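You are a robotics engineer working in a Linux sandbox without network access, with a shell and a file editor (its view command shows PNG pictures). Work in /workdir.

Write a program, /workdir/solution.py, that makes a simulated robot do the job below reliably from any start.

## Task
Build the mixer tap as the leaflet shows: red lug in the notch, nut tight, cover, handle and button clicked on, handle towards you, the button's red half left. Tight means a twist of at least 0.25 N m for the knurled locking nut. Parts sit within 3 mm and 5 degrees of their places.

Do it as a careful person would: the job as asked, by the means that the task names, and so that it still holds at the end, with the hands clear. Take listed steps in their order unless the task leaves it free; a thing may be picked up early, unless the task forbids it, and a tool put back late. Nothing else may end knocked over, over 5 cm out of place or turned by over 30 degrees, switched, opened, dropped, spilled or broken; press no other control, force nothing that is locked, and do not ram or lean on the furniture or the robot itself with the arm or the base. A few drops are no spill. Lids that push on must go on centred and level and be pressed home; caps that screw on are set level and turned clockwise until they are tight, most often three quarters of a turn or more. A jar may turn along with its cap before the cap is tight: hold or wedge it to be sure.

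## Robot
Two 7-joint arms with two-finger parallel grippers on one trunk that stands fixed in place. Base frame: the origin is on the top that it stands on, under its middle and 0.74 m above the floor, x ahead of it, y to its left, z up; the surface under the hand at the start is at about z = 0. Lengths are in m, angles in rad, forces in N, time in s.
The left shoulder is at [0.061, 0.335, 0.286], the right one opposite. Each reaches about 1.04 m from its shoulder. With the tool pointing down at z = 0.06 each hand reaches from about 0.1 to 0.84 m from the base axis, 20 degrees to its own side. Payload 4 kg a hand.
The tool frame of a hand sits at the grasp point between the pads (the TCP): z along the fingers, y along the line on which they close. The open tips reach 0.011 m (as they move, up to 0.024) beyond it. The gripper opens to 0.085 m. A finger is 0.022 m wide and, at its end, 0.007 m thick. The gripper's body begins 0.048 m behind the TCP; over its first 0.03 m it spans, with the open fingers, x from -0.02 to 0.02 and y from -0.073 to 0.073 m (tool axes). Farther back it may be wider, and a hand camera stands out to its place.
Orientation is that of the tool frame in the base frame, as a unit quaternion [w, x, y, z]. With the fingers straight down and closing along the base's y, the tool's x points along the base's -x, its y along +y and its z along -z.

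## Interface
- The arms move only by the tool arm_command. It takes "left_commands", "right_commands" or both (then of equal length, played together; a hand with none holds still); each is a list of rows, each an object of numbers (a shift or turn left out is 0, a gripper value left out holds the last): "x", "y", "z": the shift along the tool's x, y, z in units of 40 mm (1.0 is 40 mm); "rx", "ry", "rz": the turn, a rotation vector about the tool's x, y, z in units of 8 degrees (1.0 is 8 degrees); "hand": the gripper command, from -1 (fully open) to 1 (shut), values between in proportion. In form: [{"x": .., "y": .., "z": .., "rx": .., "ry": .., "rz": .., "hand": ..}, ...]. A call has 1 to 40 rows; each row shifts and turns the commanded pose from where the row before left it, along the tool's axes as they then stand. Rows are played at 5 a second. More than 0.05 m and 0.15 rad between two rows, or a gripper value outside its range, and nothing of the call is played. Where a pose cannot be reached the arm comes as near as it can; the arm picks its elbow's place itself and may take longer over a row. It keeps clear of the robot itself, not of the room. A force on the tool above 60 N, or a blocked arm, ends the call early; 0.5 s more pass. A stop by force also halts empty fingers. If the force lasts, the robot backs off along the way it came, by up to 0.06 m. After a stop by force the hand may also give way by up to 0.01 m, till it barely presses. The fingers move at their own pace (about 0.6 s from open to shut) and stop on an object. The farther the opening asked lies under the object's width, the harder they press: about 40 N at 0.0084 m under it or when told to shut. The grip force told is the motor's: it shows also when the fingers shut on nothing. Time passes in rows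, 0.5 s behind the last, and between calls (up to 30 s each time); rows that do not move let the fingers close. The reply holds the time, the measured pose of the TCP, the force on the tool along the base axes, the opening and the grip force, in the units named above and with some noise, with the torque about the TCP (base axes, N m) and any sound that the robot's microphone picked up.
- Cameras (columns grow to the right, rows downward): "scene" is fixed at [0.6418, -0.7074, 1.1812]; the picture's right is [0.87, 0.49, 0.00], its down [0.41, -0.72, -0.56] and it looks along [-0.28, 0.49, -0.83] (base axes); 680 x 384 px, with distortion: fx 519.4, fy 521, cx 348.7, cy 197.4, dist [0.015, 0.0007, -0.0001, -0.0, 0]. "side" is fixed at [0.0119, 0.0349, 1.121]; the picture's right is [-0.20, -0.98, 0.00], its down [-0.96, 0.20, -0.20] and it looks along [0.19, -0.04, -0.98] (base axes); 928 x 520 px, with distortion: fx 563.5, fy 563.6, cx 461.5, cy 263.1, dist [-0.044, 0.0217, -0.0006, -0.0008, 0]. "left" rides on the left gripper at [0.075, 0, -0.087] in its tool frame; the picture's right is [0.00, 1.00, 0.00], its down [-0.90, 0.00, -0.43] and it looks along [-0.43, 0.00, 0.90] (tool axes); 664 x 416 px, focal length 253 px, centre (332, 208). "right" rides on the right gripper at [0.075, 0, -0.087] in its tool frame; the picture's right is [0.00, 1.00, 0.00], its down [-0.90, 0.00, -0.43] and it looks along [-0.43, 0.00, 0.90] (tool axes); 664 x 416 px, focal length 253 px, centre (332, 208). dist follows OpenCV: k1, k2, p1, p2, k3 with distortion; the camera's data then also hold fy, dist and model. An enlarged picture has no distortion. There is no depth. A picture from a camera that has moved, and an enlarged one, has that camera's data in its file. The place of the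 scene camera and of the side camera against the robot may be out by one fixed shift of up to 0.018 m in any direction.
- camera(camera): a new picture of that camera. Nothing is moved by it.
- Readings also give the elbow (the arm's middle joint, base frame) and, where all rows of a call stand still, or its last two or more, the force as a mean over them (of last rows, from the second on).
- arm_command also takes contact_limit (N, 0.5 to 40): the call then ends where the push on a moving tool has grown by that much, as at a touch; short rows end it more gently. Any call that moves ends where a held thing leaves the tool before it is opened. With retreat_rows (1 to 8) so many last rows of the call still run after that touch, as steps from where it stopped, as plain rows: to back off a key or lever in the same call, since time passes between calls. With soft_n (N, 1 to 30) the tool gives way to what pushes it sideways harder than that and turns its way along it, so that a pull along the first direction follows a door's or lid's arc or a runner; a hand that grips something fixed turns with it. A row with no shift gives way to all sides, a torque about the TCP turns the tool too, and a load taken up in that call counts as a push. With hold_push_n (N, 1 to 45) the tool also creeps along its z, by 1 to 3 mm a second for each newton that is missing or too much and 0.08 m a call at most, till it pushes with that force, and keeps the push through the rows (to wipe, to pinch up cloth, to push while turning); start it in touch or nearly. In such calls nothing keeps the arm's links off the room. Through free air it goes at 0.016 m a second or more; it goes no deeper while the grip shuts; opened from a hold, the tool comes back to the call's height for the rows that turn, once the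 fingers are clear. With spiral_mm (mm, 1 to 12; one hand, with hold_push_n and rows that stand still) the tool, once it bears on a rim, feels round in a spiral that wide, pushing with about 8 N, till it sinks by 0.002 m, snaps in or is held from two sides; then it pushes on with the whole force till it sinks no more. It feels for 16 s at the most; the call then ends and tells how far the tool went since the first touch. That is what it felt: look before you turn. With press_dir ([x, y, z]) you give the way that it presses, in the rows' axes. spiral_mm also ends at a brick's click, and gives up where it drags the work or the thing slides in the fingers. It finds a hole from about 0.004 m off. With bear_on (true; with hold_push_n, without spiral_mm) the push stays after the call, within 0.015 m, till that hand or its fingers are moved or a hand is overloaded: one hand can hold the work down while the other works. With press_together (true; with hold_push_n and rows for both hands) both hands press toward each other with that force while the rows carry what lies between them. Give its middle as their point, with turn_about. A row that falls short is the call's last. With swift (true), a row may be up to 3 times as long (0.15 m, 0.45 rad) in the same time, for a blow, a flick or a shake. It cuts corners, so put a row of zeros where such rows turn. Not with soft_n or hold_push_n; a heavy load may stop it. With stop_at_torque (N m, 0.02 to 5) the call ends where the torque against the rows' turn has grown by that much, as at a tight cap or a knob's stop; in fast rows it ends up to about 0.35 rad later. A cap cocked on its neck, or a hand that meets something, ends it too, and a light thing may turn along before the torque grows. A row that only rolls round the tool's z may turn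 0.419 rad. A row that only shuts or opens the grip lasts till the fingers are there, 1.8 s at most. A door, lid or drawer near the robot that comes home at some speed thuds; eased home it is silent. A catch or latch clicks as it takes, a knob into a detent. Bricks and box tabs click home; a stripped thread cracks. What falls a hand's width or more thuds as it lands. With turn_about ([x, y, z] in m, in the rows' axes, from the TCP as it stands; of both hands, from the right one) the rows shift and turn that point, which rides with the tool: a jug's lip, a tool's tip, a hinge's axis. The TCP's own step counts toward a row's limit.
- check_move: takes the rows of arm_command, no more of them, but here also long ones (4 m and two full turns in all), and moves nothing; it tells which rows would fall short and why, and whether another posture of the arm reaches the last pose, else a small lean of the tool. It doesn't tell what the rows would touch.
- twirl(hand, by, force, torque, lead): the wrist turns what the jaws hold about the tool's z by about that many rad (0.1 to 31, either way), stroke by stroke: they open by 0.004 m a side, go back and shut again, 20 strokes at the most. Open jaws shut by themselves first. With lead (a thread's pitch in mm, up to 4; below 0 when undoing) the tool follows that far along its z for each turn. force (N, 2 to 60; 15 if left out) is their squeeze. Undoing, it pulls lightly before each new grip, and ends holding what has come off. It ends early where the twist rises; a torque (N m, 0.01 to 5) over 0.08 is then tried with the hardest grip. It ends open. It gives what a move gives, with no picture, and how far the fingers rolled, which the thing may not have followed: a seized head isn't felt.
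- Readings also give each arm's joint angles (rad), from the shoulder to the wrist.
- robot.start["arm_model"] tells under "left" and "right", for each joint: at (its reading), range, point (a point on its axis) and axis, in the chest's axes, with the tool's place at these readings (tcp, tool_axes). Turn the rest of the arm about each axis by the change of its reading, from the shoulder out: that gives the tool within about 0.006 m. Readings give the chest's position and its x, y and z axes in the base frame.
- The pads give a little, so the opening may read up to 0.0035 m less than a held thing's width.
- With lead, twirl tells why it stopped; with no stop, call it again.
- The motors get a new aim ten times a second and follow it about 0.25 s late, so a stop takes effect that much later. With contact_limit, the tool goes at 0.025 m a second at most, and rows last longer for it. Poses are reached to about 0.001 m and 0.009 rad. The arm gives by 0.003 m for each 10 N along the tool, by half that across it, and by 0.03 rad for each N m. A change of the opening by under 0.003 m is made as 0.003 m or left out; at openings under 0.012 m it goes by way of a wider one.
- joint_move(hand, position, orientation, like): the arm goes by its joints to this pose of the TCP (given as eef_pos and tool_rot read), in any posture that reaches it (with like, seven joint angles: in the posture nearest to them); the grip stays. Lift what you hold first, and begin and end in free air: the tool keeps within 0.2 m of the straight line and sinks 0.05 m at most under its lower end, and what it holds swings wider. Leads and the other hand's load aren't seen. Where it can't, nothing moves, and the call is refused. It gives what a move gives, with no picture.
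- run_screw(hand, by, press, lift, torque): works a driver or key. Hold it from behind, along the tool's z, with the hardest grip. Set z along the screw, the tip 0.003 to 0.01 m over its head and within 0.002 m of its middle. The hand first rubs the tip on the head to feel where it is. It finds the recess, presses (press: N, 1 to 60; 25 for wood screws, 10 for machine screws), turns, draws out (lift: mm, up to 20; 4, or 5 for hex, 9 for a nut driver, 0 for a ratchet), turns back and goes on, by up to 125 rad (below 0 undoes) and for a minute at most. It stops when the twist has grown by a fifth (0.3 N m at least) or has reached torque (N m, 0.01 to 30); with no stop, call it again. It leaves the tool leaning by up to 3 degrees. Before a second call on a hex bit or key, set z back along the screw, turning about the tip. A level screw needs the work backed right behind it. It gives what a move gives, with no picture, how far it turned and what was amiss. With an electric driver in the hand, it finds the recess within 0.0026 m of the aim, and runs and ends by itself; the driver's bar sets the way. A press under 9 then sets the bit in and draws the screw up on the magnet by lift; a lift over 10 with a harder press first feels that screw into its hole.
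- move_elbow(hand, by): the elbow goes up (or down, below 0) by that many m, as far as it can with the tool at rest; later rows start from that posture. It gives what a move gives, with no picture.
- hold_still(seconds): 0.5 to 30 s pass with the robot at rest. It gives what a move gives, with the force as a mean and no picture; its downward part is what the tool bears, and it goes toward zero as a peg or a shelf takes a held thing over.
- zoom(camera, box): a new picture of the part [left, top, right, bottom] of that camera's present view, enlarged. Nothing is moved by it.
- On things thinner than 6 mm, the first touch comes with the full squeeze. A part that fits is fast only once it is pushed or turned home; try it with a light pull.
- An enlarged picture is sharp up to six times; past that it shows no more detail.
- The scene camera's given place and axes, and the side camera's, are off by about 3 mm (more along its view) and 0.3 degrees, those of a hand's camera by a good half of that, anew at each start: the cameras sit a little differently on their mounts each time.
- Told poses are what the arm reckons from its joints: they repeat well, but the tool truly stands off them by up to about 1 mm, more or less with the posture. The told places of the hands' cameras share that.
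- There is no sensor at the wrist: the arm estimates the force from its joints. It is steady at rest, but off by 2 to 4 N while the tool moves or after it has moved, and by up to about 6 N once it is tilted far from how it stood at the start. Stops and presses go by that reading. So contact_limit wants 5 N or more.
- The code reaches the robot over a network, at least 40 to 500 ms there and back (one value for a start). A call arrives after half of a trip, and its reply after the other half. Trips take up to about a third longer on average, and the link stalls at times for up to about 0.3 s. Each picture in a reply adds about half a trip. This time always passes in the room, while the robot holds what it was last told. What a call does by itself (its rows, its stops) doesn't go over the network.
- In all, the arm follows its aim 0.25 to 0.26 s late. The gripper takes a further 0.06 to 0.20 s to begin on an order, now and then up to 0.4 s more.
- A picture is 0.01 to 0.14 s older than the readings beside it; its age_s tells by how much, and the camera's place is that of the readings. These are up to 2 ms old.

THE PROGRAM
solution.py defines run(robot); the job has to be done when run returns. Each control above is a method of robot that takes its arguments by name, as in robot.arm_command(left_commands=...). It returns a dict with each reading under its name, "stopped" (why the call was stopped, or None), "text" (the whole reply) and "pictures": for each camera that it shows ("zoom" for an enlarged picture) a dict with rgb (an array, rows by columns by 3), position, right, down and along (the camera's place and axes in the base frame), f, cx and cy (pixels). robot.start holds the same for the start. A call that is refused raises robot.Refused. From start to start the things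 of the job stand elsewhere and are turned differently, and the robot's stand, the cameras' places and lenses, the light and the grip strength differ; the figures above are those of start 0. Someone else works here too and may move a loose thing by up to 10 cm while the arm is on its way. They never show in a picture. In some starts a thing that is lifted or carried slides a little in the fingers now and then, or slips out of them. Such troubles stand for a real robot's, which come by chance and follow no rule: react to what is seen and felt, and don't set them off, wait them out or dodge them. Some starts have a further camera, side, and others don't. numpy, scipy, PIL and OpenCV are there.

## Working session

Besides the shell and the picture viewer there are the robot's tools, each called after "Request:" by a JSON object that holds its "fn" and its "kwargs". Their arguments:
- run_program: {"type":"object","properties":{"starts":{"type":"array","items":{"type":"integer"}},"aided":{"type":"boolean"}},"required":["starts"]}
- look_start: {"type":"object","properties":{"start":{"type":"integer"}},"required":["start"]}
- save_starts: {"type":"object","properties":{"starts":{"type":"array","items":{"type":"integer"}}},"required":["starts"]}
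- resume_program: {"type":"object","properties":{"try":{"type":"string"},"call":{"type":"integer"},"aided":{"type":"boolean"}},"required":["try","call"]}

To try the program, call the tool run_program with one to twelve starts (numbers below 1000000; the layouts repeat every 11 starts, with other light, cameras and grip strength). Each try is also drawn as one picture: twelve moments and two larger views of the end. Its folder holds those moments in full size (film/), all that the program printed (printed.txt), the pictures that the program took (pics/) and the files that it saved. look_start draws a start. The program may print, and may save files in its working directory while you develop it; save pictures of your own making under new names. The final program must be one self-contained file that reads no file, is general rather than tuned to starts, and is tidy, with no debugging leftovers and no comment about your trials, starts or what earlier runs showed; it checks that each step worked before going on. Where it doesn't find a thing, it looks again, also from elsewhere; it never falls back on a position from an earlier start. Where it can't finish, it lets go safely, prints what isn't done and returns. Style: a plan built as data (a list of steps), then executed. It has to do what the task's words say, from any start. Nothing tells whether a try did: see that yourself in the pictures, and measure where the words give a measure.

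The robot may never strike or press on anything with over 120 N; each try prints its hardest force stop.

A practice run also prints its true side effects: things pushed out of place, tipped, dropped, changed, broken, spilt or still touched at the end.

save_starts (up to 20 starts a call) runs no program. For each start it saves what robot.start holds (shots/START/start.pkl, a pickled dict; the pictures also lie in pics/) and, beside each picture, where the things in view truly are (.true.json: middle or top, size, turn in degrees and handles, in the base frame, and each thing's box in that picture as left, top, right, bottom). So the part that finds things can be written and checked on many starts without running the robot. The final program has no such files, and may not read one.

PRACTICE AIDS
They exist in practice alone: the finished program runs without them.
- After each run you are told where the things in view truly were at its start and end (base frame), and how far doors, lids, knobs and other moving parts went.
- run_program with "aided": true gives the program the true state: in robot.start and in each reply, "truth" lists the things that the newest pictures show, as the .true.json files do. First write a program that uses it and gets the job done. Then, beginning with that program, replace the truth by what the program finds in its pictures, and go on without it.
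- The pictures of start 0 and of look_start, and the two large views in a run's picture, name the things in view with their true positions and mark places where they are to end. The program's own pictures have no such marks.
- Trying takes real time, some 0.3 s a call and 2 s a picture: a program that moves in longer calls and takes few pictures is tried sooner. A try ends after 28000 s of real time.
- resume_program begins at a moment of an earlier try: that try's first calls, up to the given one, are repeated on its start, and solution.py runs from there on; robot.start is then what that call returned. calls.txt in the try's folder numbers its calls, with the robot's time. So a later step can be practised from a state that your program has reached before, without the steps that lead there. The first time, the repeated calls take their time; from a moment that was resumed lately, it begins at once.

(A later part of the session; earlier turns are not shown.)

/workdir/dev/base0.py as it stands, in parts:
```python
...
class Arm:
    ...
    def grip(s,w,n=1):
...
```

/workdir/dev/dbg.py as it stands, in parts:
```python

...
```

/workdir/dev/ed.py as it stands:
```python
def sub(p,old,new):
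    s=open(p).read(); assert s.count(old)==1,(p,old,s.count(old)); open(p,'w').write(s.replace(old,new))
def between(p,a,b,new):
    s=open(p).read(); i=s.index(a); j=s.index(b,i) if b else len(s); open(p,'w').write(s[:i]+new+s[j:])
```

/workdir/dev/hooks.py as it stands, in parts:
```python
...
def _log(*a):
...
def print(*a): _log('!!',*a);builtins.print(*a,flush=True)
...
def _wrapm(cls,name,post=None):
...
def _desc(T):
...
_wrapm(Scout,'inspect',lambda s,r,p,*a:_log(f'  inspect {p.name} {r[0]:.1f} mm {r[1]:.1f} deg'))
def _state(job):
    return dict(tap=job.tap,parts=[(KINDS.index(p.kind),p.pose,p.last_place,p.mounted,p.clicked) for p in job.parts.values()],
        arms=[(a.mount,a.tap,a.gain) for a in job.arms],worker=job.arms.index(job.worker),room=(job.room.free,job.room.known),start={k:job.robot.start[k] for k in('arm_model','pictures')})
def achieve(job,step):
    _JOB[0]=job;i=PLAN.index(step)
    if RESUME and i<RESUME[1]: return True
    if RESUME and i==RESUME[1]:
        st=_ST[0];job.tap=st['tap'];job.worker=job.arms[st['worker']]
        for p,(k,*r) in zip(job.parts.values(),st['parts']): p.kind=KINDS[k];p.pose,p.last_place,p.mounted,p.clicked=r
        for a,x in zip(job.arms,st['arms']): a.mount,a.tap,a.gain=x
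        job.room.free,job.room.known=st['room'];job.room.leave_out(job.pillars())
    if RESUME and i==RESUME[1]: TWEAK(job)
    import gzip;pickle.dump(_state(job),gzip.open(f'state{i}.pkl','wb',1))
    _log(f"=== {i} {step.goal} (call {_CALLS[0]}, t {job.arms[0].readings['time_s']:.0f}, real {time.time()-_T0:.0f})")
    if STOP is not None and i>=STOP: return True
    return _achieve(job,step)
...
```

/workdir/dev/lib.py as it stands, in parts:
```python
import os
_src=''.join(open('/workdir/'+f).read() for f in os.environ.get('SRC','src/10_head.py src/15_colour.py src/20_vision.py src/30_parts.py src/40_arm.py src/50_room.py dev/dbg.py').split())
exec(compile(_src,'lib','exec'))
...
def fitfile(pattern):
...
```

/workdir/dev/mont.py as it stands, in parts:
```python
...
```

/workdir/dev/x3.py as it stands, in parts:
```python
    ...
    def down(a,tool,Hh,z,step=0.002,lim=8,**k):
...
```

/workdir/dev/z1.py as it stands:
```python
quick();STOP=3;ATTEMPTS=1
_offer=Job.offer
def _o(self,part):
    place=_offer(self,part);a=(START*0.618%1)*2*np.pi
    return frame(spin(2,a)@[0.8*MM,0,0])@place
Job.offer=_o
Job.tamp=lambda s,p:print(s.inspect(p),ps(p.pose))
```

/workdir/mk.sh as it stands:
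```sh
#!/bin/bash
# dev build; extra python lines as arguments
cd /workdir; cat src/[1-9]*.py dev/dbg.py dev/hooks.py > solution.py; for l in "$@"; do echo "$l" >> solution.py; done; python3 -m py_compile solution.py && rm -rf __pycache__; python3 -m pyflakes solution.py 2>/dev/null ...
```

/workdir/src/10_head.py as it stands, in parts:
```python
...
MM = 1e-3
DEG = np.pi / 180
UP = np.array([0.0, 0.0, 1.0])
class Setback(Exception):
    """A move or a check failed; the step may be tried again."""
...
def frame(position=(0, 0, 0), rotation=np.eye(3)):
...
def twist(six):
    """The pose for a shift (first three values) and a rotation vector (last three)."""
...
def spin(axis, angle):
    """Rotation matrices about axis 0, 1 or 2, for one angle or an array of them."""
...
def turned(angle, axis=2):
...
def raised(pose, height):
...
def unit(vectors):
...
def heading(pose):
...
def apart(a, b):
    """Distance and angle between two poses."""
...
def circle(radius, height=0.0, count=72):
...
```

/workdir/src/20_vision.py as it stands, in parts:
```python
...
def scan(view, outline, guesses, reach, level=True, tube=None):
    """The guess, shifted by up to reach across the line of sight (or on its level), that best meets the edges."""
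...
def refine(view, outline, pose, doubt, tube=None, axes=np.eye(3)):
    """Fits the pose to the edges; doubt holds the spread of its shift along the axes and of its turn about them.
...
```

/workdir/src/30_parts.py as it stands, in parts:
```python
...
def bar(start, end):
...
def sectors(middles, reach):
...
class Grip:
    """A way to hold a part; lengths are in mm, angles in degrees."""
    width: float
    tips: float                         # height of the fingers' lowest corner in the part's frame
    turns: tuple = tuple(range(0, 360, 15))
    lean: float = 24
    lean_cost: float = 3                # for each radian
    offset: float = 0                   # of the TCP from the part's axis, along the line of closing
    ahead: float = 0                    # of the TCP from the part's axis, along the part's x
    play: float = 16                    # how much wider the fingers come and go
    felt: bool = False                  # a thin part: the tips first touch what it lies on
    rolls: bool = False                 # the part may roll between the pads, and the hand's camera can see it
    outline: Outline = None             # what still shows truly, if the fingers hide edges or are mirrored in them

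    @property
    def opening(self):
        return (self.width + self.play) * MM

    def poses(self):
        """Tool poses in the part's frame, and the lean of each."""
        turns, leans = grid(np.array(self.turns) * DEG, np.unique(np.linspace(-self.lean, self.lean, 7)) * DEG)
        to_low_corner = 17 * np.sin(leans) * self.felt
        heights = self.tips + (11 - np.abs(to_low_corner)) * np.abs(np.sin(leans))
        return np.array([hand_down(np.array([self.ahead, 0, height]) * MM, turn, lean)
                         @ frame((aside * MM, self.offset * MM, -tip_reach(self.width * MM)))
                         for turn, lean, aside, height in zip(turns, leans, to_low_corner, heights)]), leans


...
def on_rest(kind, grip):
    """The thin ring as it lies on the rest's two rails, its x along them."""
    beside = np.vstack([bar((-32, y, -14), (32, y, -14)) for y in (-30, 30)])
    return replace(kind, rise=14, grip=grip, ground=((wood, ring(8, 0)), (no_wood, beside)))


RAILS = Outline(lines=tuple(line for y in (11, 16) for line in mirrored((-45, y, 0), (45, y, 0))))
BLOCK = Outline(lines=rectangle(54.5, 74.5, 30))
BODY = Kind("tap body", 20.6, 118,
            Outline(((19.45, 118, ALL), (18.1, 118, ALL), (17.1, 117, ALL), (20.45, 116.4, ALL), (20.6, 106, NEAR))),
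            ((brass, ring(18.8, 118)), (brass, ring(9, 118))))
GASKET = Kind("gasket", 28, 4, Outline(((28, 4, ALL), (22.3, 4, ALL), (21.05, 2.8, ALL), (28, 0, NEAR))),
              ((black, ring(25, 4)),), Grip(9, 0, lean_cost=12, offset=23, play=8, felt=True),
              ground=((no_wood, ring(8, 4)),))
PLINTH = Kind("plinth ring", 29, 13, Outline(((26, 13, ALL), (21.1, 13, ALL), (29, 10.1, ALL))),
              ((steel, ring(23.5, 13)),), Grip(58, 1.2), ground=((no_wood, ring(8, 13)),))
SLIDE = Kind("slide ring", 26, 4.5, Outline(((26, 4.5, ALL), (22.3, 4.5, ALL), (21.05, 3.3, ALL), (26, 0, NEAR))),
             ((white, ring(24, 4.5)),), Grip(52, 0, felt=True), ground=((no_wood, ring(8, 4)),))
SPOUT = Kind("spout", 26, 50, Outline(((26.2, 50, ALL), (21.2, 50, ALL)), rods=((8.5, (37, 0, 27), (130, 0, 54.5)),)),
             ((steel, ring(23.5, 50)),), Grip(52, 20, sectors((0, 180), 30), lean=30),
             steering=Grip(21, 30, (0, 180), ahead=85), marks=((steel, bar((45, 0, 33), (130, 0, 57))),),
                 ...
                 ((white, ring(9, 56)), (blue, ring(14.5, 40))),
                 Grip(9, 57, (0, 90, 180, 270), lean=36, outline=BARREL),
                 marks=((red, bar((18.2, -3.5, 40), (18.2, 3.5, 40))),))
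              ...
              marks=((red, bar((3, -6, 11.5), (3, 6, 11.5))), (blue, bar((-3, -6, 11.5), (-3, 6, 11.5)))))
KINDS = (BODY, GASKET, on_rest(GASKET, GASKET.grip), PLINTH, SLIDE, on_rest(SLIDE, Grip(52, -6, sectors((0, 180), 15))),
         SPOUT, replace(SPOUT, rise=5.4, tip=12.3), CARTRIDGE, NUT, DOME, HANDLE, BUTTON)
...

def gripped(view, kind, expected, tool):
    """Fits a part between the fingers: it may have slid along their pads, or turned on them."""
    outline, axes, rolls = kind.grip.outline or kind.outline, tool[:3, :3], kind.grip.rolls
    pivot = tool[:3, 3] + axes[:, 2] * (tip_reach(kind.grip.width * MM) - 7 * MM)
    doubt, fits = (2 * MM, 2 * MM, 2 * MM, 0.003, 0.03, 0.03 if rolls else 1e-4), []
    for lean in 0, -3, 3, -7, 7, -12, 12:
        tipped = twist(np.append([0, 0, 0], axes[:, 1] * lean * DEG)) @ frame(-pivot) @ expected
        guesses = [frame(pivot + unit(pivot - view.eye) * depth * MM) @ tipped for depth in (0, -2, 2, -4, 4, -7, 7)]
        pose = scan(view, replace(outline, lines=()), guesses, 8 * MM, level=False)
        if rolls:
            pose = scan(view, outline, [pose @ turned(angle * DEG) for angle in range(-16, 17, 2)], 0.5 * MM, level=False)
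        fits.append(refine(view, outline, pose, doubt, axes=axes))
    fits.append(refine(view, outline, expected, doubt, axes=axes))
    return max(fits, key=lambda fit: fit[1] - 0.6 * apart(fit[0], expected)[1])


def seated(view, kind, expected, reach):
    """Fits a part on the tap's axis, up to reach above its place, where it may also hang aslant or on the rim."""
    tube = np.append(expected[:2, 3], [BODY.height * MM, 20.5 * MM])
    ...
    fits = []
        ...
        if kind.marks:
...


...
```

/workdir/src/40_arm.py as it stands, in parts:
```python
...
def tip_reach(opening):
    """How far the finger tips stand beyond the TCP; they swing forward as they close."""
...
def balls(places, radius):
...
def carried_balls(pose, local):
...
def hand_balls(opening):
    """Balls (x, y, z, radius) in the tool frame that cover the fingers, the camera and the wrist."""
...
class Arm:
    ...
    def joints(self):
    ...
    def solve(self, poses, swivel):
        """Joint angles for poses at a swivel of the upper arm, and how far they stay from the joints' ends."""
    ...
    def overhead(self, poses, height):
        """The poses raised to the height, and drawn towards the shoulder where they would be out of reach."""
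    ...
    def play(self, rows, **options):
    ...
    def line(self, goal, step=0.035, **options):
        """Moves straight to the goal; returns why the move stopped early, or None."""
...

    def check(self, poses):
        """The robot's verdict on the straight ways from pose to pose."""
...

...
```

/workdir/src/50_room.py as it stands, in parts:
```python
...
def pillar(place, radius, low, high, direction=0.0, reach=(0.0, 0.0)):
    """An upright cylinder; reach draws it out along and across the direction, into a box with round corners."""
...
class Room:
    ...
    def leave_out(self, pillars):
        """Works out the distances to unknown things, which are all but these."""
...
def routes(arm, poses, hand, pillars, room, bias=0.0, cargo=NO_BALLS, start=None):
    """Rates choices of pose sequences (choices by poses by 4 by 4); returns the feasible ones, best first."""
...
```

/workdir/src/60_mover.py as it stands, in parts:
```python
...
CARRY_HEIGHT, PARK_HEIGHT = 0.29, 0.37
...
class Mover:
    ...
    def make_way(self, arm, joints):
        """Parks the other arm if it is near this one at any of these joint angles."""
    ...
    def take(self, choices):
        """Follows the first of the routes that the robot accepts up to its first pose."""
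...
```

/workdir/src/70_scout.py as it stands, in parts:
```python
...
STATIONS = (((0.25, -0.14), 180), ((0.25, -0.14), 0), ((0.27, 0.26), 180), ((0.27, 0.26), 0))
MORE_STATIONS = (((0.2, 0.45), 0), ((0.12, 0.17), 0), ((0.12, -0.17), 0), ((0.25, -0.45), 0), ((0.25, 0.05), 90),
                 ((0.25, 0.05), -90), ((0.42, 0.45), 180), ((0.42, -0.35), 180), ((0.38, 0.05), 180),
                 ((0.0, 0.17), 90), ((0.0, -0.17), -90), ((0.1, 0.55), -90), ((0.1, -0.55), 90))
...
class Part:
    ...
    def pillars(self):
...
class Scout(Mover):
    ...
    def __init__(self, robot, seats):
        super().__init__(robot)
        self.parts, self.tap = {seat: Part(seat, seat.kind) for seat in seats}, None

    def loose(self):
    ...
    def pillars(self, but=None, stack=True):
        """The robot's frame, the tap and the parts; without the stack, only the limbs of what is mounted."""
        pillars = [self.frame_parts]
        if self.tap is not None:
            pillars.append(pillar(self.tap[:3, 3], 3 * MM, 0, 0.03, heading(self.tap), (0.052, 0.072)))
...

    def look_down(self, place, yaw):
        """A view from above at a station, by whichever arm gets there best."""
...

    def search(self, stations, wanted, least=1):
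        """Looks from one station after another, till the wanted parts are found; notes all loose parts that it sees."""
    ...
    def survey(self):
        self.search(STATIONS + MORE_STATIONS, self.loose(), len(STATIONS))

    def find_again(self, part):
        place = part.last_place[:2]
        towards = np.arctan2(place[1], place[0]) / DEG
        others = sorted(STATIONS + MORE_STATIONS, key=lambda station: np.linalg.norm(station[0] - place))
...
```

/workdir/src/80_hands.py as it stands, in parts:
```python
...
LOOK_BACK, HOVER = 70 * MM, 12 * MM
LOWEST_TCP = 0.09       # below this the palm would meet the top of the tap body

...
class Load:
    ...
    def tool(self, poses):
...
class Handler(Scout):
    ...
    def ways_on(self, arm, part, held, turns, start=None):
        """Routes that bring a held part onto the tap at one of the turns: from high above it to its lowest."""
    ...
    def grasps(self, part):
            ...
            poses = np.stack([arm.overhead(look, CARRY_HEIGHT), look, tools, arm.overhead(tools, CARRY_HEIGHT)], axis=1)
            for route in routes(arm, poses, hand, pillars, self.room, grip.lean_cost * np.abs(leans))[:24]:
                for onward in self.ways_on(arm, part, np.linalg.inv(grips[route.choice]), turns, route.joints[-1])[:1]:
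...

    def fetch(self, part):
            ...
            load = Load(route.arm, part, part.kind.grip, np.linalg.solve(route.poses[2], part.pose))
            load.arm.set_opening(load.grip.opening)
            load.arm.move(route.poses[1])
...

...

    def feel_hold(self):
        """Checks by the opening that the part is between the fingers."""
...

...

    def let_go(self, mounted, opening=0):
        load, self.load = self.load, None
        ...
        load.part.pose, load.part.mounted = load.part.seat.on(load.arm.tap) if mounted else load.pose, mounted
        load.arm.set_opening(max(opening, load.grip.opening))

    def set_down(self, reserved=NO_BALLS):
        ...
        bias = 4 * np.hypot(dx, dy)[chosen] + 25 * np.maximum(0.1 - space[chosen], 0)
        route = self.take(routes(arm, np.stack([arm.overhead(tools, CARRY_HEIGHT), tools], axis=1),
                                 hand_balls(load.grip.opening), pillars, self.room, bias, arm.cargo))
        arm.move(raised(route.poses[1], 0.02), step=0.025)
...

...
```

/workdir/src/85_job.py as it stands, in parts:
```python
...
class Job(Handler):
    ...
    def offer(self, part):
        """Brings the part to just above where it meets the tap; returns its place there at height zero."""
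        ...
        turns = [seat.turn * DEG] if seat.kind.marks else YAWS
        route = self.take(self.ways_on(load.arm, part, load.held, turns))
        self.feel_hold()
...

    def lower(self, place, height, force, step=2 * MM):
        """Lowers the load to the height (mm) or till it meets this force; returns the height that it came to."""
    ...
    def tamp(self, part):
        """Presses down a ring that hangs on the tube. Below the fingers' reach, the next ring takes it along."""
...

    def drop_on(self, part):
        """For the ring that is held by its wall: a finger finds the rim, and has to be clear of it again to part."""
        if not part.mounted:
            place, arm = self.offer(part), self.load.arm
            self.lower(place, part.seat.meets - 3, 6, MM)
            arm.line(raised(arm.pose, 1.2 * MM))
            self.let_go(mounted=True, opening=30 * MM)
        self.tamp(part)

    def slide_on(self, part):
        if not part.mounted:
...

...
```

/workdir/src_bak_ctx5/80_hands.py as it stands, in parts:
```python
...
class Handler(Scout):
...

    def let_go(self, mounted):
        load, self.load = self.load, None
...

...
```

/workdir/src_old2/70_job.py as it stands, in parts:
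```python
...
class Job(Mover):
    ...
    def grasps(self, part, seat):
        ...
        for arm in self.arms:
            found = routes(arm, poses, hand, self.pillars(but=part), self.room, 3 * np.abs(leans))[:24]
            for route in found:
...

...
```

```bash
cd /workdir && python3 - <<'E'
import sys;sys.path.insert(0,'dev')
from ed import *
p='src/30_parts.py'
sub(p,'''    lean: float = 24
    lean_cost: float = 3                # for each radian
''','''    leans: tuple = (0, 8, 16, 24)       # of the hand about the line of closing, either way
''')
sub(p,'np.unique(np.linspace(-self.lean, self.lean, 7)) * DEG)','np.unique(np.outer(self.leans, (-1, 1))) * DEG)')
sub(p,'Grip(9, 0, lean_cost=12, offset=23, play=8, felt=True),','Grip(6.5, 0, leans=(24, 30), offset=24.5, play=10, felt=True),')
sub(p,'on_rest(GASKET, GASKET.grip), PLINTH, SLIDE, on_rest(SLIDE, Grip(52, -6, sectors((0, 180), 15))),','on_rest(GASKET, GASKET.grip), PLINTH, SLIDE, on_rest(SLIDE, Grip(52, -6)),')
sub(p,'''    return replace(kind, rise=14, grip=grip, ground=''','''    grip = replace(grip, turns=sectors((0, 180), 15))
    return replace(kind, rise=14, grip=grip, ground=''')
s=open(p).read()
s=s.replace(', lean=30',', leans=(0, 10, 20, 30)').replace(', lean=36',', leans=(0, 12, 24, 36)');open(p,'w').write(s)
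sub('src/80_hands.py','grip.lean_cost * np.abs(leans)','3 * np.abs(leans)')
sub('src/80_hands.py','def let_go(self, mounted, opening=0):','def let_go(self, mounted):')
sub('src/80_hands.py','max(opening, load.grip.opening)','load.grip.opening')
between('src/85_job.py','    def drop_on(self, part):','    def slide_on','''    def drop_on(self, part):
        """For the ring that is held by its wall, where a finger stops on the rim. Let go, it slides down."""
        if not part.mounted:
            place, arm = self.offer(part), self.load.arm
            self.lower(place, part.seat.meets - 3, 6, MM)
            arm.line(raised(arm.pose, 0.8 * MM))
            self.let_go(mounted=True)
        self.tamp(part)

''')
E
./mk.sh "$(cat dev/z1.py)"
```

```text
(no output)
```

Request:
{"fn": "run_program", "kwargs": {"starts": [40,44,45,46,42,43], "aided": true}}

```text
start 40: the program ran to its end; ended at 86 s after 57 calls; force stops 0; side effects: none; picture: runs/045_start40/film.png
truly, at the start (base frame, m): base gasket middle [0.404, 0.308, 0.016], turned -118.0 degrees; plinth ring middle [0.132, 0.243, 0.007], turned 76.0 degrees; slide ring middle [0.364, 0.232, 0.016], turned -118.0 degrees; swivel spout middle [-0.072, 0.119, 0.025], turned -33.0 degrees; slide ring middle [0.324, 0.156, 0.016], turned -118.0 degrees; valve cartridge middle [0.446, 0.14, 0.036], turned 169.0 degrees; knurled locking nut middle [0.329, 0.354, 0.008], turned -90.0 degrees; dome cover middle [0.071, -0.191, 0.012], turned -142.0 degrees; tap handle middle [0.238, -0.029, 0.017], turned 165.0 degrees; hot and cold button middle [0.098, -0.09, 0.006], turned 118.0 degrees; mixer tap leaflet middle [0.424, -0.089, 0.133], turned -136.0 degrees; ring rest middle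 [0.364, 0.232, 0.007], turned -118.0 degrees
truly, at the end (base frame, m): base gasket middle [0.181, 0.102, 0.032], turned 138.0 degrees; plinth ring middle [0.132, 0.243, 0.007], turned 76.0 degrees; slide ring middle [0.366, 0.232, 0.016], turned -118.0 degrees; swivel spout middle [-0.072, 0.119, 0.025], turned -33.0 degrees; slide ring middle [0.325, 0.157, 0.016], turned -118.0 degrees; valve cartridge middle [0.446, 0.14, 0.036], turned 169.0 degrees; knurled locking nut middle [0.329, 0.354, 0.008], turned -90.0 degrees; dome cover middle [0.071, -0.191, 0.012], turned -142.0 degrees; tap handle middle [0.238, -0.029, 0.017], turned 165.0 degrees; hot and cold button middle [0.098, -0.09, 0.006], turned 118.0 degrees; ring rest middle [0.365, 0.233, 0.007], turned -118.0 degrees; mixer tap leaflet middle [0.424, -0.089, 0.133], turned -136.0 degrees; prop block middle [-0.069, -0.105, 0.017], turned -135.0 degrees
(np.float64(0.18100468325119023), np.float64(0.0)) xyz [178.48 103.64  29.86] head 135.7 z [-0.2 -0.1]
The tap is built.

start 44: the program ran to its end; ended at 86 s after 57 calls; force stops 0; side effects: none; picture: runs/045_start44/film.png
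truly, at the start (base frame, m): base gasket middle [0.3, 0.277, 0.016], turned -103.0 degrees; plinth ring middle [0.454, 0.182, 0.007], turned -124.0 degrees; slide ring middle [0.281, 0.193, 0.016], turned -103.0 degrees; swivel spout middle [0.135, -0.094, 0.025], turned 175.0 degrees; slide ring middle [0.262, 0.109, 0.016], turned -103.0 degrees; valve cartridge middle [0.385, -0.094, 0.036], turned 128.0 degrees; knurled locking nut middle [0.179, 0.221, 0.008], turned -7.0 degrees; dome cover middle [0.334, -0.371, 0.012], turned 140.0 degrees; tap handle middle [0.205, -0.274, 0.017], turned 72.0 degrees; hot and cold button middle [0.342, -0.294, 0.006], turned -140.0 degrees; tap carton middle [0.63, 0.37, 0.035], turned -86.0 degrees; mixer tap leaflet middle [0.596, -0.152, 0.133], turned -97.0 degrees; ring rest middle [0.281, 0.193, 0.007], turned -103.0 degrees
truly, at the end (base frame, m): base gasket middle [0.255, -0.1, 0.044], turned -105.0 degrees; plinth ring middle [0.454, 0.182, 0.007], turned -124.0 degrees; slide ring middle [0.281, 0.193, 0.016], turned -103.0 degrees; swivel spout middle [0.135, -0.094, 0.025], turned 175.0 degrees; slide ring middle [0.262, 0.109, 0.016], turned -103.0 degrees; valve cartridge middle [0.385, -0.094, 0.036], turned 128.0 degrees; knurled locking nut middle [0.179, 0.221, 0.008], turned -7.0 degrees; dome cover middle [0.334, -0.371, 0.012], turned 140.0 degrees; tap handle middle [0.205, -0.274, 0.017], turned 72.0 degrees; hot and cold button middle [0.342, -0.294, 0.006], turned -140.0 degrees; mixer tap leaflet middle [0.596, -0.152, 0.133], turned -97.0 degrees; ring rest middle [0.281, 0.193, 0.007], turned -102.0 degrees; prop block middle [0.225, -0.423, 0.017], turned -90.0 degrees
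(np.float64(11.378147433122452), np.float64(-0.0)) xyz [256.09 -98.04  41.57] head 179.0 z [ -8.2 -11.2]
The tap is built.

start 45: the program ran to its end; ended at 99 s after 64 calls; force stops 0; side effects: none; picture: runs/045_start45/film.png
truly, at the start (base frame, m): base gasket middle [0.168, 0.331, 0.016], turned -85.0 degrees; plinth ring middle [0.076, 0.201, 0.007], turned -134.0 degrees; slide ring middle [0.175, 0.245, 0.016], turned -85.0 degrees; swivel spout middle [0.372, -0.063, 0.025], turned -178.0 degrees; slide ring middle [0.183, 0.16, 0.016], turned -85.0 degrees; valve cartridge middle [0.252, 0.268, 0.036], turned -156.0 degrees; knurled locking nut middle [0.305, 0.115, 0.008], turned -144.0 degrees; dome cover middle [0.295, -0.397, 0.012], turned -138.0 degrees; tap handle middle [0.18, -0.289, 0.017], turned 110.0 degrees; hot and cold button middle [0.416, -0.338, 0.006], turned -84.0 degrees; mixer tap leaflet middle [0.543, -0.056, 0.133], turned -98.0 degrees; tap carton middle [0.58, 0.42, 0.035], turned -86.0 degrees; ring rest middle [0.175, 0.245, 0.007], turned -85.0 degrees
truly, at the end (base frame, m): base gasket middle [0.205, -0.05, 0.041], turned -23.0 degrees; plinth ring middle [0.076, 0.201, 0.007], turned -134.0 degrees; slide ring middle [0.177, 0.243, 0.016], turned -84.0 degrees; swivel spout middle [0.372, -0.063, 0.025], turned -178.0 degrees; slide ring middle [0.187, 0.157, 0.016], turned -84.0 degrees; valve cartridge middle [0.252, 0.268, 0.036], turned -156.0 degrees; knurled locking nut middle [0.305, 0.115, 0.008], turned -144.0 degrees; dome cover middle [0.295, -0.397, 0.012], turned -138.0 degrees; tap handle middle [0.18, -0.289, 0.017], turned 110.0 degrees; hot and cold button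 middle [0.416, -0.338, 0.006], turned -84.0 degrees; ring rest middle [0.177, 0.243, 0.007], turned -84.0 degrees; mixer tap leaflet middle [0.543, -0.056, 0.133], turned -98.0 degrees; prop block middle [0.175, -0.373, 0.017], turned -90.0 degrees; tap carton middle [0.58, 0.42, 0.035], turned -86.0 degrees
(np.float64(7.894565292289685), np.float64(-0.0)) xyz [204.46 -50.55  37.91] head 179.9 z [-0. -0.]
The tap is built.

start 46: the program ran to its end; ended at 87 s after 58 calls; force stops 0; side effects: none; picture: runs/045_start46/film.png
truly, at the start (base frame, m): base gasket middle [0.238, 0.341, 0.016], turned -94.0 degrees; plinth ring middle [0.321, 0.293, 0.007], turned -143.0 degrees; slide ring middle [0.231, 0.255, 0.016], turned -94.0 degrees; swivel spout middle [0.105, -0.189, 0.025], turned -103.0 degrees; slide ring middle [0.225, 0.17, 0.016], turned -94.0 degrees; valve cartridge middle [0.136, -0.012, 0.036], turned -70.0 degrees; knurled locking nut middle [0.013, 0.151, 0.008], turned -5.0 degrees; dome cover middle [0.329, -0.289, 0.012], turned 167.0 degrees; tap handle middle [0.337, -0.177, 0.017], turned 97.0 degrees; hot and cold button middle [0.4, -0.307, 0.006], turned 163.0 degrees; mixer tap leaflet middle [0.518, 0.094, 0.133], turned -85.0 degrees; tap carton middle [0.63, 0.47, 0.035], turned -86.0 degrees; ring rest middle [0.231, 0.255, 0.007], turned -94.0 degrees
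truly, at the end (base frame, m): base gasket middle [0.255, 0.002, 0.112], turned -123.0 degrees; plinth ring middle [0.321, 0.293, 0.007], turned -143.0 degrees; slide ring middle [0.232, 0.255, 0.016], turned -95.0 degrees; swivel spout middle [0.105, -0.189, 0.025], turned -103.0 degrees; slide ring middle [0.224, 0.17, 0.016], turned -95.0 degrees; valve cartridge middle [0.136, -0.012, 0.036], turned -70.0 degrees; knurled locking nut middle [0.013, 0.151, 0.008], turned -5.0 degrees; dome cover middle [0.329, -0.289, 0.012], turned 167.0 degrees; tap handle middle [0.337, -0.177, 0.017], turned 97.0 degrees; hot and cold button middle [0.4, -0.307, 0.006], turned 163.0 degrees; mixer tap leaflet middle [0.518, 0.094, 0.133], turned -85.0 degrees; ring rest middle [0.231, 0.256, 0.007], turned -95.0 degrees; prop block middle [0.225, -0.323, 0.017], turned -90.0 degrees
(np.float64(79.94608732812944), np.float64(-0.0)) xyz [255.94   0.18 109.95] head 178.0 z [ 6.1 26.9]
The tap is built.

start 42: the program ran to its end; ended at 85 s after 57 calls; force stops 0; side effects: none; picture: runs/045_start42/film.png
truly, at the start (base frame, m): base gasket middle [0.17, 0.272, 0.016], turned -77.0 degrees; plinth ring middle [0.115, -0.091, 0.007], turned -124.0 degrees; slide ring middle [0.189, 0.188, 0.016], turned -77.0 degrees; swivel spout middle [0.222, -0.285, 0.025], turned 15.0 degrees; slide ring middle [0.208, 0.104, 0.016], turned -77.0 degrees; valve cartridge middle [0.107, 0.022, 0.036], turned -150.0 degrees; knurled locking nut middle [0.317, 0.183, 0.008], turned 71.0 degrees; dome cover middle [0.411, -0.333, 0.012], turned -119.0 degrees; tap handle middle [0.312, -0.291, 0.017], turned 2.0 degrees; hot and cold button middle [0.367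, -0.241, 0.006], turned -15.0 degrees; mixer tap leaflet middle [0.503, -0.03, 0.133], turned -87.0 degrees; tap carton middle [0.63, 0.37, 0.035], turned -86.0 degrees
truly, at the end (base frame, m): base gasket middle [0.255, -0.101, 0.032], turned -53.0 degrees; plinth ring middle [0.115, -0.091, 0.007], turned -124.0 degrees; slide ring middle [0.188, 0.186, 0.016], turned -76.0 degrees; swivel spout middle [0.222, -0.285, 0.025], turned 15.0 degrees; slide ring middle [0.208, 0.103, 0.016], turned -76.0 degrees; valve cartridge middle [0.107, 0.022, 0.036], turned -150.0 degrees; knurled locking nut middle [0.317, 0.183, 0.008], turned 71.0 degrees; dome cover middle [0.411, -0.333, 0.012], turned -119.0 degrees; tap handle middle [0.312, -0.291, 0.017], turned 2.0 degrees; hot and cold button middle [0.367, -0.241, 0.006], turned -15.0 degrees; mixer tap leaflet middle [0.503, -0.03, 0.133], turned -87.0 degrees; ring rest middle [0.188, 0.186, 0.007], turned -76.0 degrees; prop block middle [0.225, -0.423, 0.017], turned -90.0 degrees; tap carton middle [0.63, 0.37, 0.035], turned -86.0 degrees
(np.float64(-0.8462151292209715), np.float64(0.0)) xyz [ 254.83 -101.01   29.45] head -179.4 z [ 0. -0.]
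The tap is built.

start 43: the program ran to its end; ended at 75 s after 58 calls; force stops 0; side effects: none; picture: runs/045_start43/film.png
truly, at the start (base frame, m): base gasket middle [0.255, 0.562, 0.016], turned -59.0 degrees; plinth ring middle [0.407, 0.288, 0.007], turned 74.0 degrees; slide ring middle [0.3, 0.489, 0.016], turned -59.0 degrees; swivel spout middle [0.195, 0.16, 0.036], turned 25.0 degrees; slide ring middle [0.345, 0.416, 0.016], turned -59.0 degrees; valve cartridge middle [0.074, 0.448, 0.036], turned -72.0 degrees; knurled locking nut middle [0.051, 0.224, 0.008], turned 114.0 degrees; dome cover middle [0.289, 0.01, 0.012], turned 171.0 degrees; tap handle middle [0.391, 0.168, 0.017], turned 129.0 degrees; hot and cold button middle [0.419, 0.073, 0.006], turned -150.0 degrees; mixer tap leaflet middle [0.566, 0.233, 0.133], turned -91.0 degrees; prop block middle [0.225, -0.123, 0.017], turned -90.0 degrees; ring rest middle [0.3, 0.489, 0.007], turned -59.0 degrees
truly, at the end (base frame, m): base gasket middle [0.255, 0.2, 0.032], turned 160.0 degrees; plinth ring middle [0.407, 0.288, 0.007], turned 74.0 degrees; slide ring middle [0.3, 0.491, 0.016], turned -59.0 degrees; swivel spout middle [0.195, 0.16, 0.036], turned 25.0 degrees; slide ring middle [0.344, 0.417, 0.016], turned -59.0 degrees; valve cartridge middle [0.074, 0.448, 0.036], turned -72.0 degrees; knurled locking nut middle [0.051, 0.224, 0.008], turned 114.0 degrees; dome cover middle [0.289, 0.01, 0.012], turned 171.0 degrees; tap handle middle [0.391, 0.168, 0.017], turned 129.0 degrees; hot and cold button middle [0.419, 0.073, 0.006], turned -150.0 degrees; mixer tap leaflet middle [0.566, 0.233, 0.133], turned -91.0 degrees; prop block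 middle [0.225, -0.123, 0.017], turned -90.0 degrees; ring rest middle [0.3, 0.491, 0.007], turned -59.0 degrees
(np.float64(-0.005161176769911263), np.float64(-0.0)) xyz [254.22 199.93  30.14] head 179.9 z [-0.4 -0.2]
The tap is built.
```

```bash
cd /workdir && awk '/=== 2/,/=== 3/' runs/045_start46/log.txt | tail -12 | cut -c1-140; python3 dev/mont.py my/m.png 2 $(ls runs/045_start46/*gripped*.jpg | tail -1) runs/045_start46/*seated*.jpg runs/045_start46/f002*.jpg runs/045_start46/f004*.jpg
```

```text
    f015_gripped_gasket q 0.41 xyz [255.94  -0.24 122.82] head -104.7 z [0.1 0.4] | d [ 0.2 -0.3 -0.2] 0.4deg
   #52 t79 l arm_c1  p[276.2 -10.3 151.3] F[-1.3  0.  -0.6] w6.0 
   #53 t81 l arm_c9 {'contact_limit': 6} p[275.5  -9.6 144.3] F[ 0.6 -0.2  1.3] w6.0 
  lower to 115.0 -> 115.7
   #54 t83 l arm_c1  p[275.1  -9.5 145.3] F[ 0.  -0.1 -1.2] w6.0 
   #55 t84 l arm_c1 [0.61] p[275.1  -9.5 145.1] F[ 0.  -0.3 -1. ] w16.8 
   #56 t85 l arm_c1  p[274.6  -8.8 168.3] F[-0.2 -0.3  0.9] w16.8 
   #57 t86 l arm_c1 [-1.0] p[274.7  -8.9 168. ] F[-0.3 -0.1  1.2] w84.7 
    f016_seated_gasket q 0.86 xyz [255.94   0.18 109.95] head 178.0 z [ 6.1 26.9] | d [-0.1  0.3 79.9] 28.8deg
  inspect gasket 79.9 mm -0.0 deg
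!! (np.float64(79.94608732812944), np.float64(-0.0)) xyz [255.94   0.18 109.95] head 178.0 z [ 6.1 26.9]
=== 3 plinth ring on the gasket (call 58, t 86, real 33)
```

View /workdir/my/m.png

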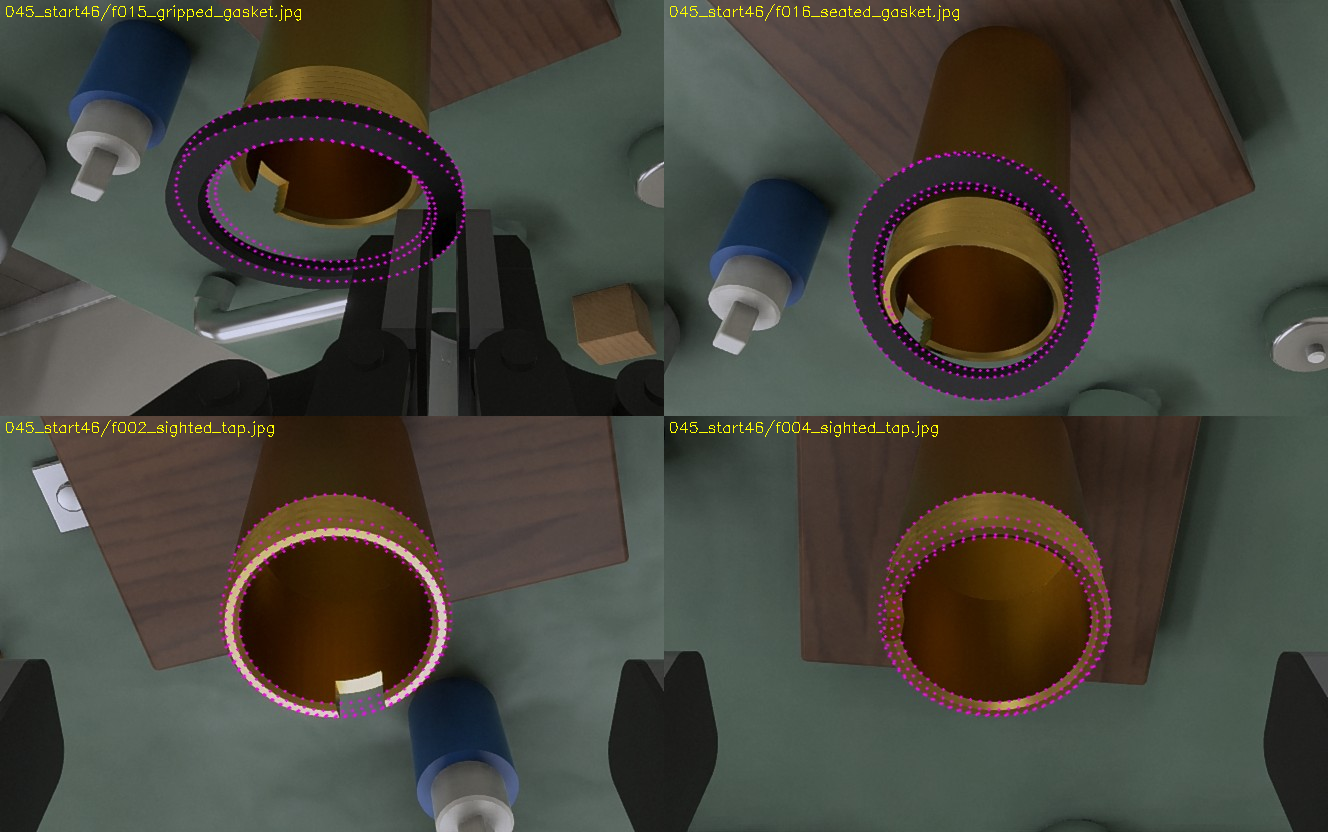

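```bash
cd /workdir && cat > dev/t17.py <<'E'
exec(open('/workdir/dev/lib.py').read())
for f in sorted(glob.glob('runs/045_*/*gripped_gasket.pkl')):
    d=fitfile(f);v=d['view'];T=d['tool'];P=d['fit'];axes=T[:3,:3]
    pivot=T[:3,3]+axes[:,2]*0.0235
    fits=[]
    for rx in (-8,-4,0,4,8):
      for ry in (-8,-4,0,4,8):
        G=frame(pivot)@twist(np.append([0,0,0],axes@[rx*DEG,ry*DEG,0]))@frame(-pivot)@d['guess']
        G=scan(v,GASKET.outline,[frame(unit(pivot-v.eye)*k*MM)@G for k in(-2,0,2)],3*MM,level=False)
        fits.append(refine(v,GASKET.outline,G,(2*MM,2*MM,2*MM,0.05,0.05,0.05),axes=axes))
    B,q=max(fits,key=lambda x:x[1])
    pitch=np.arcsin(T[2,0])/DEG
    print(f[5:23],'pitch %.0f'%pitch,'q %.2f -> %.2f'%(d['q'],q),'d',np.round((B-P)[:3,3]/MM,1),'tilt tool xy',np.round(axes.T[:2]@np.cross(UP,B[:3,2])/DEG,1),'tcp off',np.round(np.linalg.solve(T,B)[:3,3]/MM,1))
E
python3 dev/t17.py
```

```text
045_start40/f014_g pitch -24 q 0.62 -> 0.74 d [ 0.7 -0.4  0.8] tilt tool xy [-1.6  0.6] tcp off [ 10.7 -24.9  25.2]
045_start40/f015_g pitch -25 q 0.75 -> 0.76 d [ 0.3 -0.2  0.3] tilt tool xy [-1.2  0.1] tcp off [ 10.8 -25.2  25. ]
045_start42/f014_g pitch 24 q 0.50 -> 0.44 d [ 0.   0.1 -0.2] tilt tool xy [ 2.9 -1.1] tcp off [-11.3 -24.6  23.6]
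045_start42/f015_g pitch 26 q 0.53 -> 0.55 d [-0.  -0.  -0.3] tilt tool xy [1.3 0.1] tcp off [-11.7 -24.   24. ]
045_start43/f014_g pitch -24 q 0.73 -> 0.47 d [-1.2 -0.4 -0.8] tilt tool xy [0.1 1.4] tcp off [ 11.7 -23.6  24.5]
045_start43/f015_g pitch -26 q 0.75 -> 0.75 d [-0.1  0.  -0. ] tilt tool xy [0.1 0.2] tcp off [ 12.2 -23.7  24.1]
045_start44/f014_g pitch -24 q 0.68 -> 0.66 d [0.2 0.2 0.2] tilt tool xy [-0.1 -0.7] tcp off [ 11.6 -23.1  23.3]
045_start44/f015_g pitch -24 q 0.68 -> 0.67 d [0. 0. 0.] tilt tool xy [ 0.1 -0.1] tcp off [ 11.8 -23.3  23.2]
045_start45/f014_g pitch 30 q 0.45 -> 0.37 d [0.8 1.6 5.5] tilt tool xy [3.4 2.9] tcp off [-13.2 -23.1  22.4]
045_start45/f015_g pitch 29 q 0.45 -> 0.52 d [0.2 0.1 1.6] tilt tool xy [-3.5 -5.7] tcp off [-15.5 -24.5  25. ]
045_start46/f014_g pitch -24 q 0.41 -> 0.72 d [0.8 2.  2.9] tilt tool xy [ 2.8 -1. ] tcp off [ 11.7 -23.2  22.7]
045_start46/f015_g pitch -25 q 0.41 -> 0.74 d [0.9 2.2 2.7] tilt tool xy [ 2.8 -1.4] tcp off [ 11.8 -22.9  23. ]
```

```bash
cd /workdir && python3 - <<'E'
import sys;sys.path.insert(0,'dev')
from ed import *
p='src/30_parts.py'
between(p,'def gripped(view','def seated','''def gripped(view, kind, expected, tool):
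    """Fits a part between the fingers: it may have slid along their pads, or turned on them."""
    grip, axes = kind.grip, tool[:3, :3]
    outline = grip.outline or kind.outline
    pivot = tool[:3, 3] + axes[:, 2] * (tip_reach(grip.width * MM) - 7 * MM)
    doubt, fits = (2 * MM, 2 * MM, 2 * MM, 0.04 if grip.offset else 0.003, 0.03, 0.03 if grip.rolls else 1e-4), []
    for sag, lean in product((0, -4, 4) if grip.offset else (0,), (0, -3, 3, -7, 7, -12, 12)):
        tipped = twist(np.append([0, 0, 0], axes[:, :2] @ (sag, lean) * DEG)) @ frame(-pivot) @ expected
        guesses = [frame(pivot + unit(pivot - view.eye) * depth * MM) @ tipped for depth in (0, -2, 2, -4, 4, -7, 7)]
        pose = scan(view, replace(outline, lines=()), guesses, 8 * MM, level=False)
        if grip.rolls:
            pose = scan(view, outline, [pose @ turned(angle * DEG) for angle in range(-16, 17, 2)], 0.5 * MM, level=False)
        fits.append(refine(view, outline, pose, doubt, axes=axes))
    fits.append(refine(view, outline, expected, doubt, axes=axes))
    return max(fits, key=lambda fit: fit[1] - 0.6 * apart(fit[0], expected)[1])


''')
p='src/40_arm.py'
sub(p,'''    def check(self, poses):''','''    def follow(self, poses):
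        """Passes through the poses without a halt."""
        rows = [row for start, goal in zip([self.aim, *poses], poses) for row in self.rows(start, goal, 0.03)]
        for first in range(0, len(rows), 40):
            stopped = self.play(rows[first:first + 40])["stopped"]
            if stopped:
                self.aim = self.pose
                raise Setback(stopped)
        self.aim = poses[-1]

    def check(self, poses):''')
p='src/70_scout.py'
sub(p,'self.parts, self.tap = {seat: Part(seat, seat.kind) for seat in seats}, None','self.parts, self.tap, self.rest = {seat: Part(seat, seat.kind) for seat in seats}, None, []')
sub(p,'''        pillars = [self.frame_parts]
''','''        pillars = [self.frame_parts, *self.rest]
''')
sub(p,'''The robot's frame, the tap and the parts; without''','''The robot's frame, the rings' rest, the tap and the parts; without''')
sub(p,'''        self.search(STATIONS + MORE_STATIONS, self.loose(), len(STATIONS))
''','''        self.search(STATIONS + MORE_STATIONS, self.loose(), len(STATIONS))
        self.rest = [pillar(part.pose[:3, 3], 3 * MM, 0, height, heading(part.pose), (0.042, width))
                     for part in self.loose() if part.kind.rise == REST_HEIGHT
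                     for height, width in ((0.012, 0.013), (0.006, 0.018))]
''')
sub(p,'''    def look_down(self''','''    def stack_height(self):
        return max([BODY.height] + [part.seat.home + part.kind.height for part in self.parts.values() if part.mounted]) * MM

    def look_down(self''')
p='src/30_parts.py'
sub(p,'rise=14, grip=grip','rise=REST_HEIGHT, grip=grip')
sub(p,'bar((-32, y, -14), (32, y, -14))','bar((-32, y, -REST_HEIGHT), (32, y, -REST_HEIGHT))')
sub(p,'RAILS = Outline','REST_HEIGHT = 14\nRAILS = Outline')
p='src/80_hands.py'
sub(p,'LOWEST_TCP = 0.09 ','CLEAR_OF_PARTS = 0.085\nLOWEST_TCP = 0.09 ')
sub(p,'''    def feel_hold(self):''','''    def low_way(self, goal, lift, extra_turn):
        """Tool poses that take the load straight to above the goal, just clear of loose parts and of the tap."""
        start, shares = self.load.pose, np.linspace(0, 1, 16)
        turn = Rotation.from_matrix(goal[:3, :3] @ start[:3, :3].T).as_rotvec()
        places = np.linspace(start[:3, 3], goal[:3, 3], len(shares))
        from_tap = np.linalg.norm(places[:, :2] - self.tap[:2, 3], axis=1)
        over_tap = max(self.stack_height(), self.load.part.seat.meets * MM) + HOVER + 5 * MM
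        places[:, 2] = lift + np.interp(from_tap, (0.07, 0.2), (over_tap, CLEAR_OF_PARTS))
        rotations = spin(2, extra_turn * shares) @ Rotation.from_rotvec(np.outer(shares, turn)).as_matrix() @ start[:3, :3]
        return self.load.tool(np.array([frame(*each) for each in zip(places, rotations)]))

    def carry(self, choices):
        """Takes the load to above the second pose of one of the routes; low where that is clear, so it can't fall far."""
        load, arm, kind = self.load, self.load.arm, self.load.part.seat.kind
        ways = list(product(choices[:8], (0, 0.04, 0.09), (0, -2 * np.pi, 2 * np.pi)))
        if ways:
            paths = np.array([self.low_way(route.poses[1] @ load.held, lift, turn) for route, lift, turn in ways])
            underside = carried_balls(load.held, balls(circle(kind.radius * MM - 6 * MM, 6 * MM, 10), 6 * MM))
            moving = np.vstack([hand_balls(arm.opening), arm.cargo, underside])
            bias = np.array([route.cost - choices[0].cost + 8 * lift + 0.05 * abs(turn) for route, lift, turn in ways])
            for path in routes(arm, paths, moving, self.pillars(), self.room, bias)[:5]:
                route = ways[path.choice][0]
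                if path.cost < 4 and np.abs(path.joints[0] - arm.joints).max() < 2:
                    self.make_way(arm, np.vstack([path.joints[::3], route.joints[1:]]))
                    if "fall short" not in arm.check([*path.poses, *route.poses[1:]]):
                        arm.follow(path.poses)
                        return route
        return self.take(choices)

    def feel_hold(self):''')
sub(p,'''        route = self.take(routes(arm, np.stack([arm.overhead(tools, CARRY_HEIGHT), tools], axis=1),
                                 hand_balls''','''        route = self.carry(routes(arm, np.stack([arm.overhead(tools, CARRY_HEIGHT), tools], axis=1),
                                  hand_balls''')
sub('src/85_job.py','route = self.take(self.ways_on(load.arm, part, load.held, turns))','route = self.carry(self.ways_on(load.arm, part, load.held, turns))')
p='dev/hooks.py'
sub(p,"def _state(job):\n    return dict(","_wrapm(Handler,'carry',lambda s,r,*a:_log(f'  carried, tcp z {s.load.arm.aim[2,3]:.3f} {_desc(r.poses[-1])}'))\ndef _state(job):\n    return dict(rest=job.rest,")
sub(p,"st=_ST[0];job.tap=st['tap'];","st=_ST[0];job.tap=st['tap'];job.rest=st.get('rest',[]);")
sub(p,"    job.room.free,job.room.known=st['room'];job.room.leave_out(job.pillars())\ndef quick","    job.room.free,job.room.known=st['room'];job.search=lambda *a:None;job.survey();del job.search;job.room.leave_out(job.pillars())\ndef quick")
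E
grep -n "def inspect" -A8 src/70_scout.py; ./mk.sh "quick()"; cat > dev/t18.py <<'E'
exec(open('/workdir/dev/lib.py').read())
for f in sorted(glob.glob('runs/045_*/*gripped_gasket.pkl')):
    d=fitfile(f);t=time.time();B,q=gripped(d['view'],GASKET,d['guess'],d['tool']);T=d['tool'];P=d['fit']
    print(f[5:23],'q %.2f -> %.2f'%(d['q'],q),'d',np.round((B-P)[:3,3]/MM,1),'tilt',np.round(T[:3,:3].T[:2]@np.cross(UP,B[:3,2])/DEG,1),'tcp off',np.round(np.linalg.solve(T,B)[:3,3]/MM,1),'%.1fs'%(time.time()-t))
E
python3 dev/t18.py
```

```text
200:    def inspect(self, part, from_elsewhere=False):
201-        """Finds a part on the tap; returns by how much it stands above its seat (mm) and is turned from it (degrees)."""
202-        seat, arm = part.seat, self.worker
203-        stack = [each.seat.home + each.kind.height for each in self.parts.values() if each.mounted and part.covered]
204-        above = max(seat.home + seat.kind.height, BODY.height, *stack) * MM + 0.05
205-        travel = (seat.meets - seat.home) * MM
206-        self.rise(arm, above)
207-        if arm.opening < 50 * MM:
208-            arm.set_opening(FULL_OPENING)
045_start40/f014_g q 0.62 -> 0.77 d [ 0.9 -0.5  0.9] tilt [-1.7  0.7] tcp off [ 10.8 -24.8  24.9] 0.8s
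045_start40/f015_g q 0.75 -> 0.79 d [ 0.4 -0.2  0.4] tilt [-1.3  0.1] tcp off [ 10.8 -25.2  24.9] 0.8s
045_start42/f014_g q 0.50 -> 0.52 d [-0.  -0.  -0.2] tilt [ 1.2 -1.2] tcp off [-11.4 -24.7  23.6] 0.8s
045_start42/f015_g q 0.53 -> 0.54 d [-0.  -0.  -0.2] tilt [ 0.9 -0.6] tcp off [-11.7 -24.1  24. ] 0.8s
045_start43/f014_g q 0.73 -> 0.74 d [-0.2  0.  -0.2] tilt [0.7 2.2] tcp off [ 12.4 -23.8  23.5] 0.8s
045_start43/f015_g q 0.75 -> 0.76 d [-0.1  0.  -0.1] tilt [0.1 0.2] tcp off [ 12.2 -23.7  24.1] 0.8s
045_start44/f014_g q 0.68 -> 0.67 d [0. 0. 0.] tilt [ 0.  -0.7] tcp off [ 11.5 -23.2  23.5] 0.8s
045_start44/f015_g q 0.68 -> 0.67 d [0. 0. 0.] tilt [ 0.1 -0.1] tcp off [ 11.8 -23.3  23.2] 0.8s
045_start45/f014_g q 0.45 -> 0.51 d [0.3 0.2 2.4] tilt [-3.1 -3.8] tcp off [-15.  -24.4  24.9] 0.7s
045_start45/f015_g q 0.45 -> 0.48 d [0.  0.1 0.4] tilt [-1.1 -2.6] tcp off [-16.  -24.6  26. ] 0.7s
045_start46/f014_g q 0.41 -> 0.71 d [0.8 2.  2.9] tilt [ 2.8 -1. ] tcp off [ 11.7 -23.2  22.7] 0.8s
045_start46/f015_g q 0.41 -> 0.74 d [0.8 2.2 2.7] tilt [ 2.8 -1.4] tcp off [ 11.8 -23.   23. ] 0.8s
```

```bash
cd /workdir && rm -rf runs/00* runs/01* && ./mk.sh
```

```text
(no output)
```

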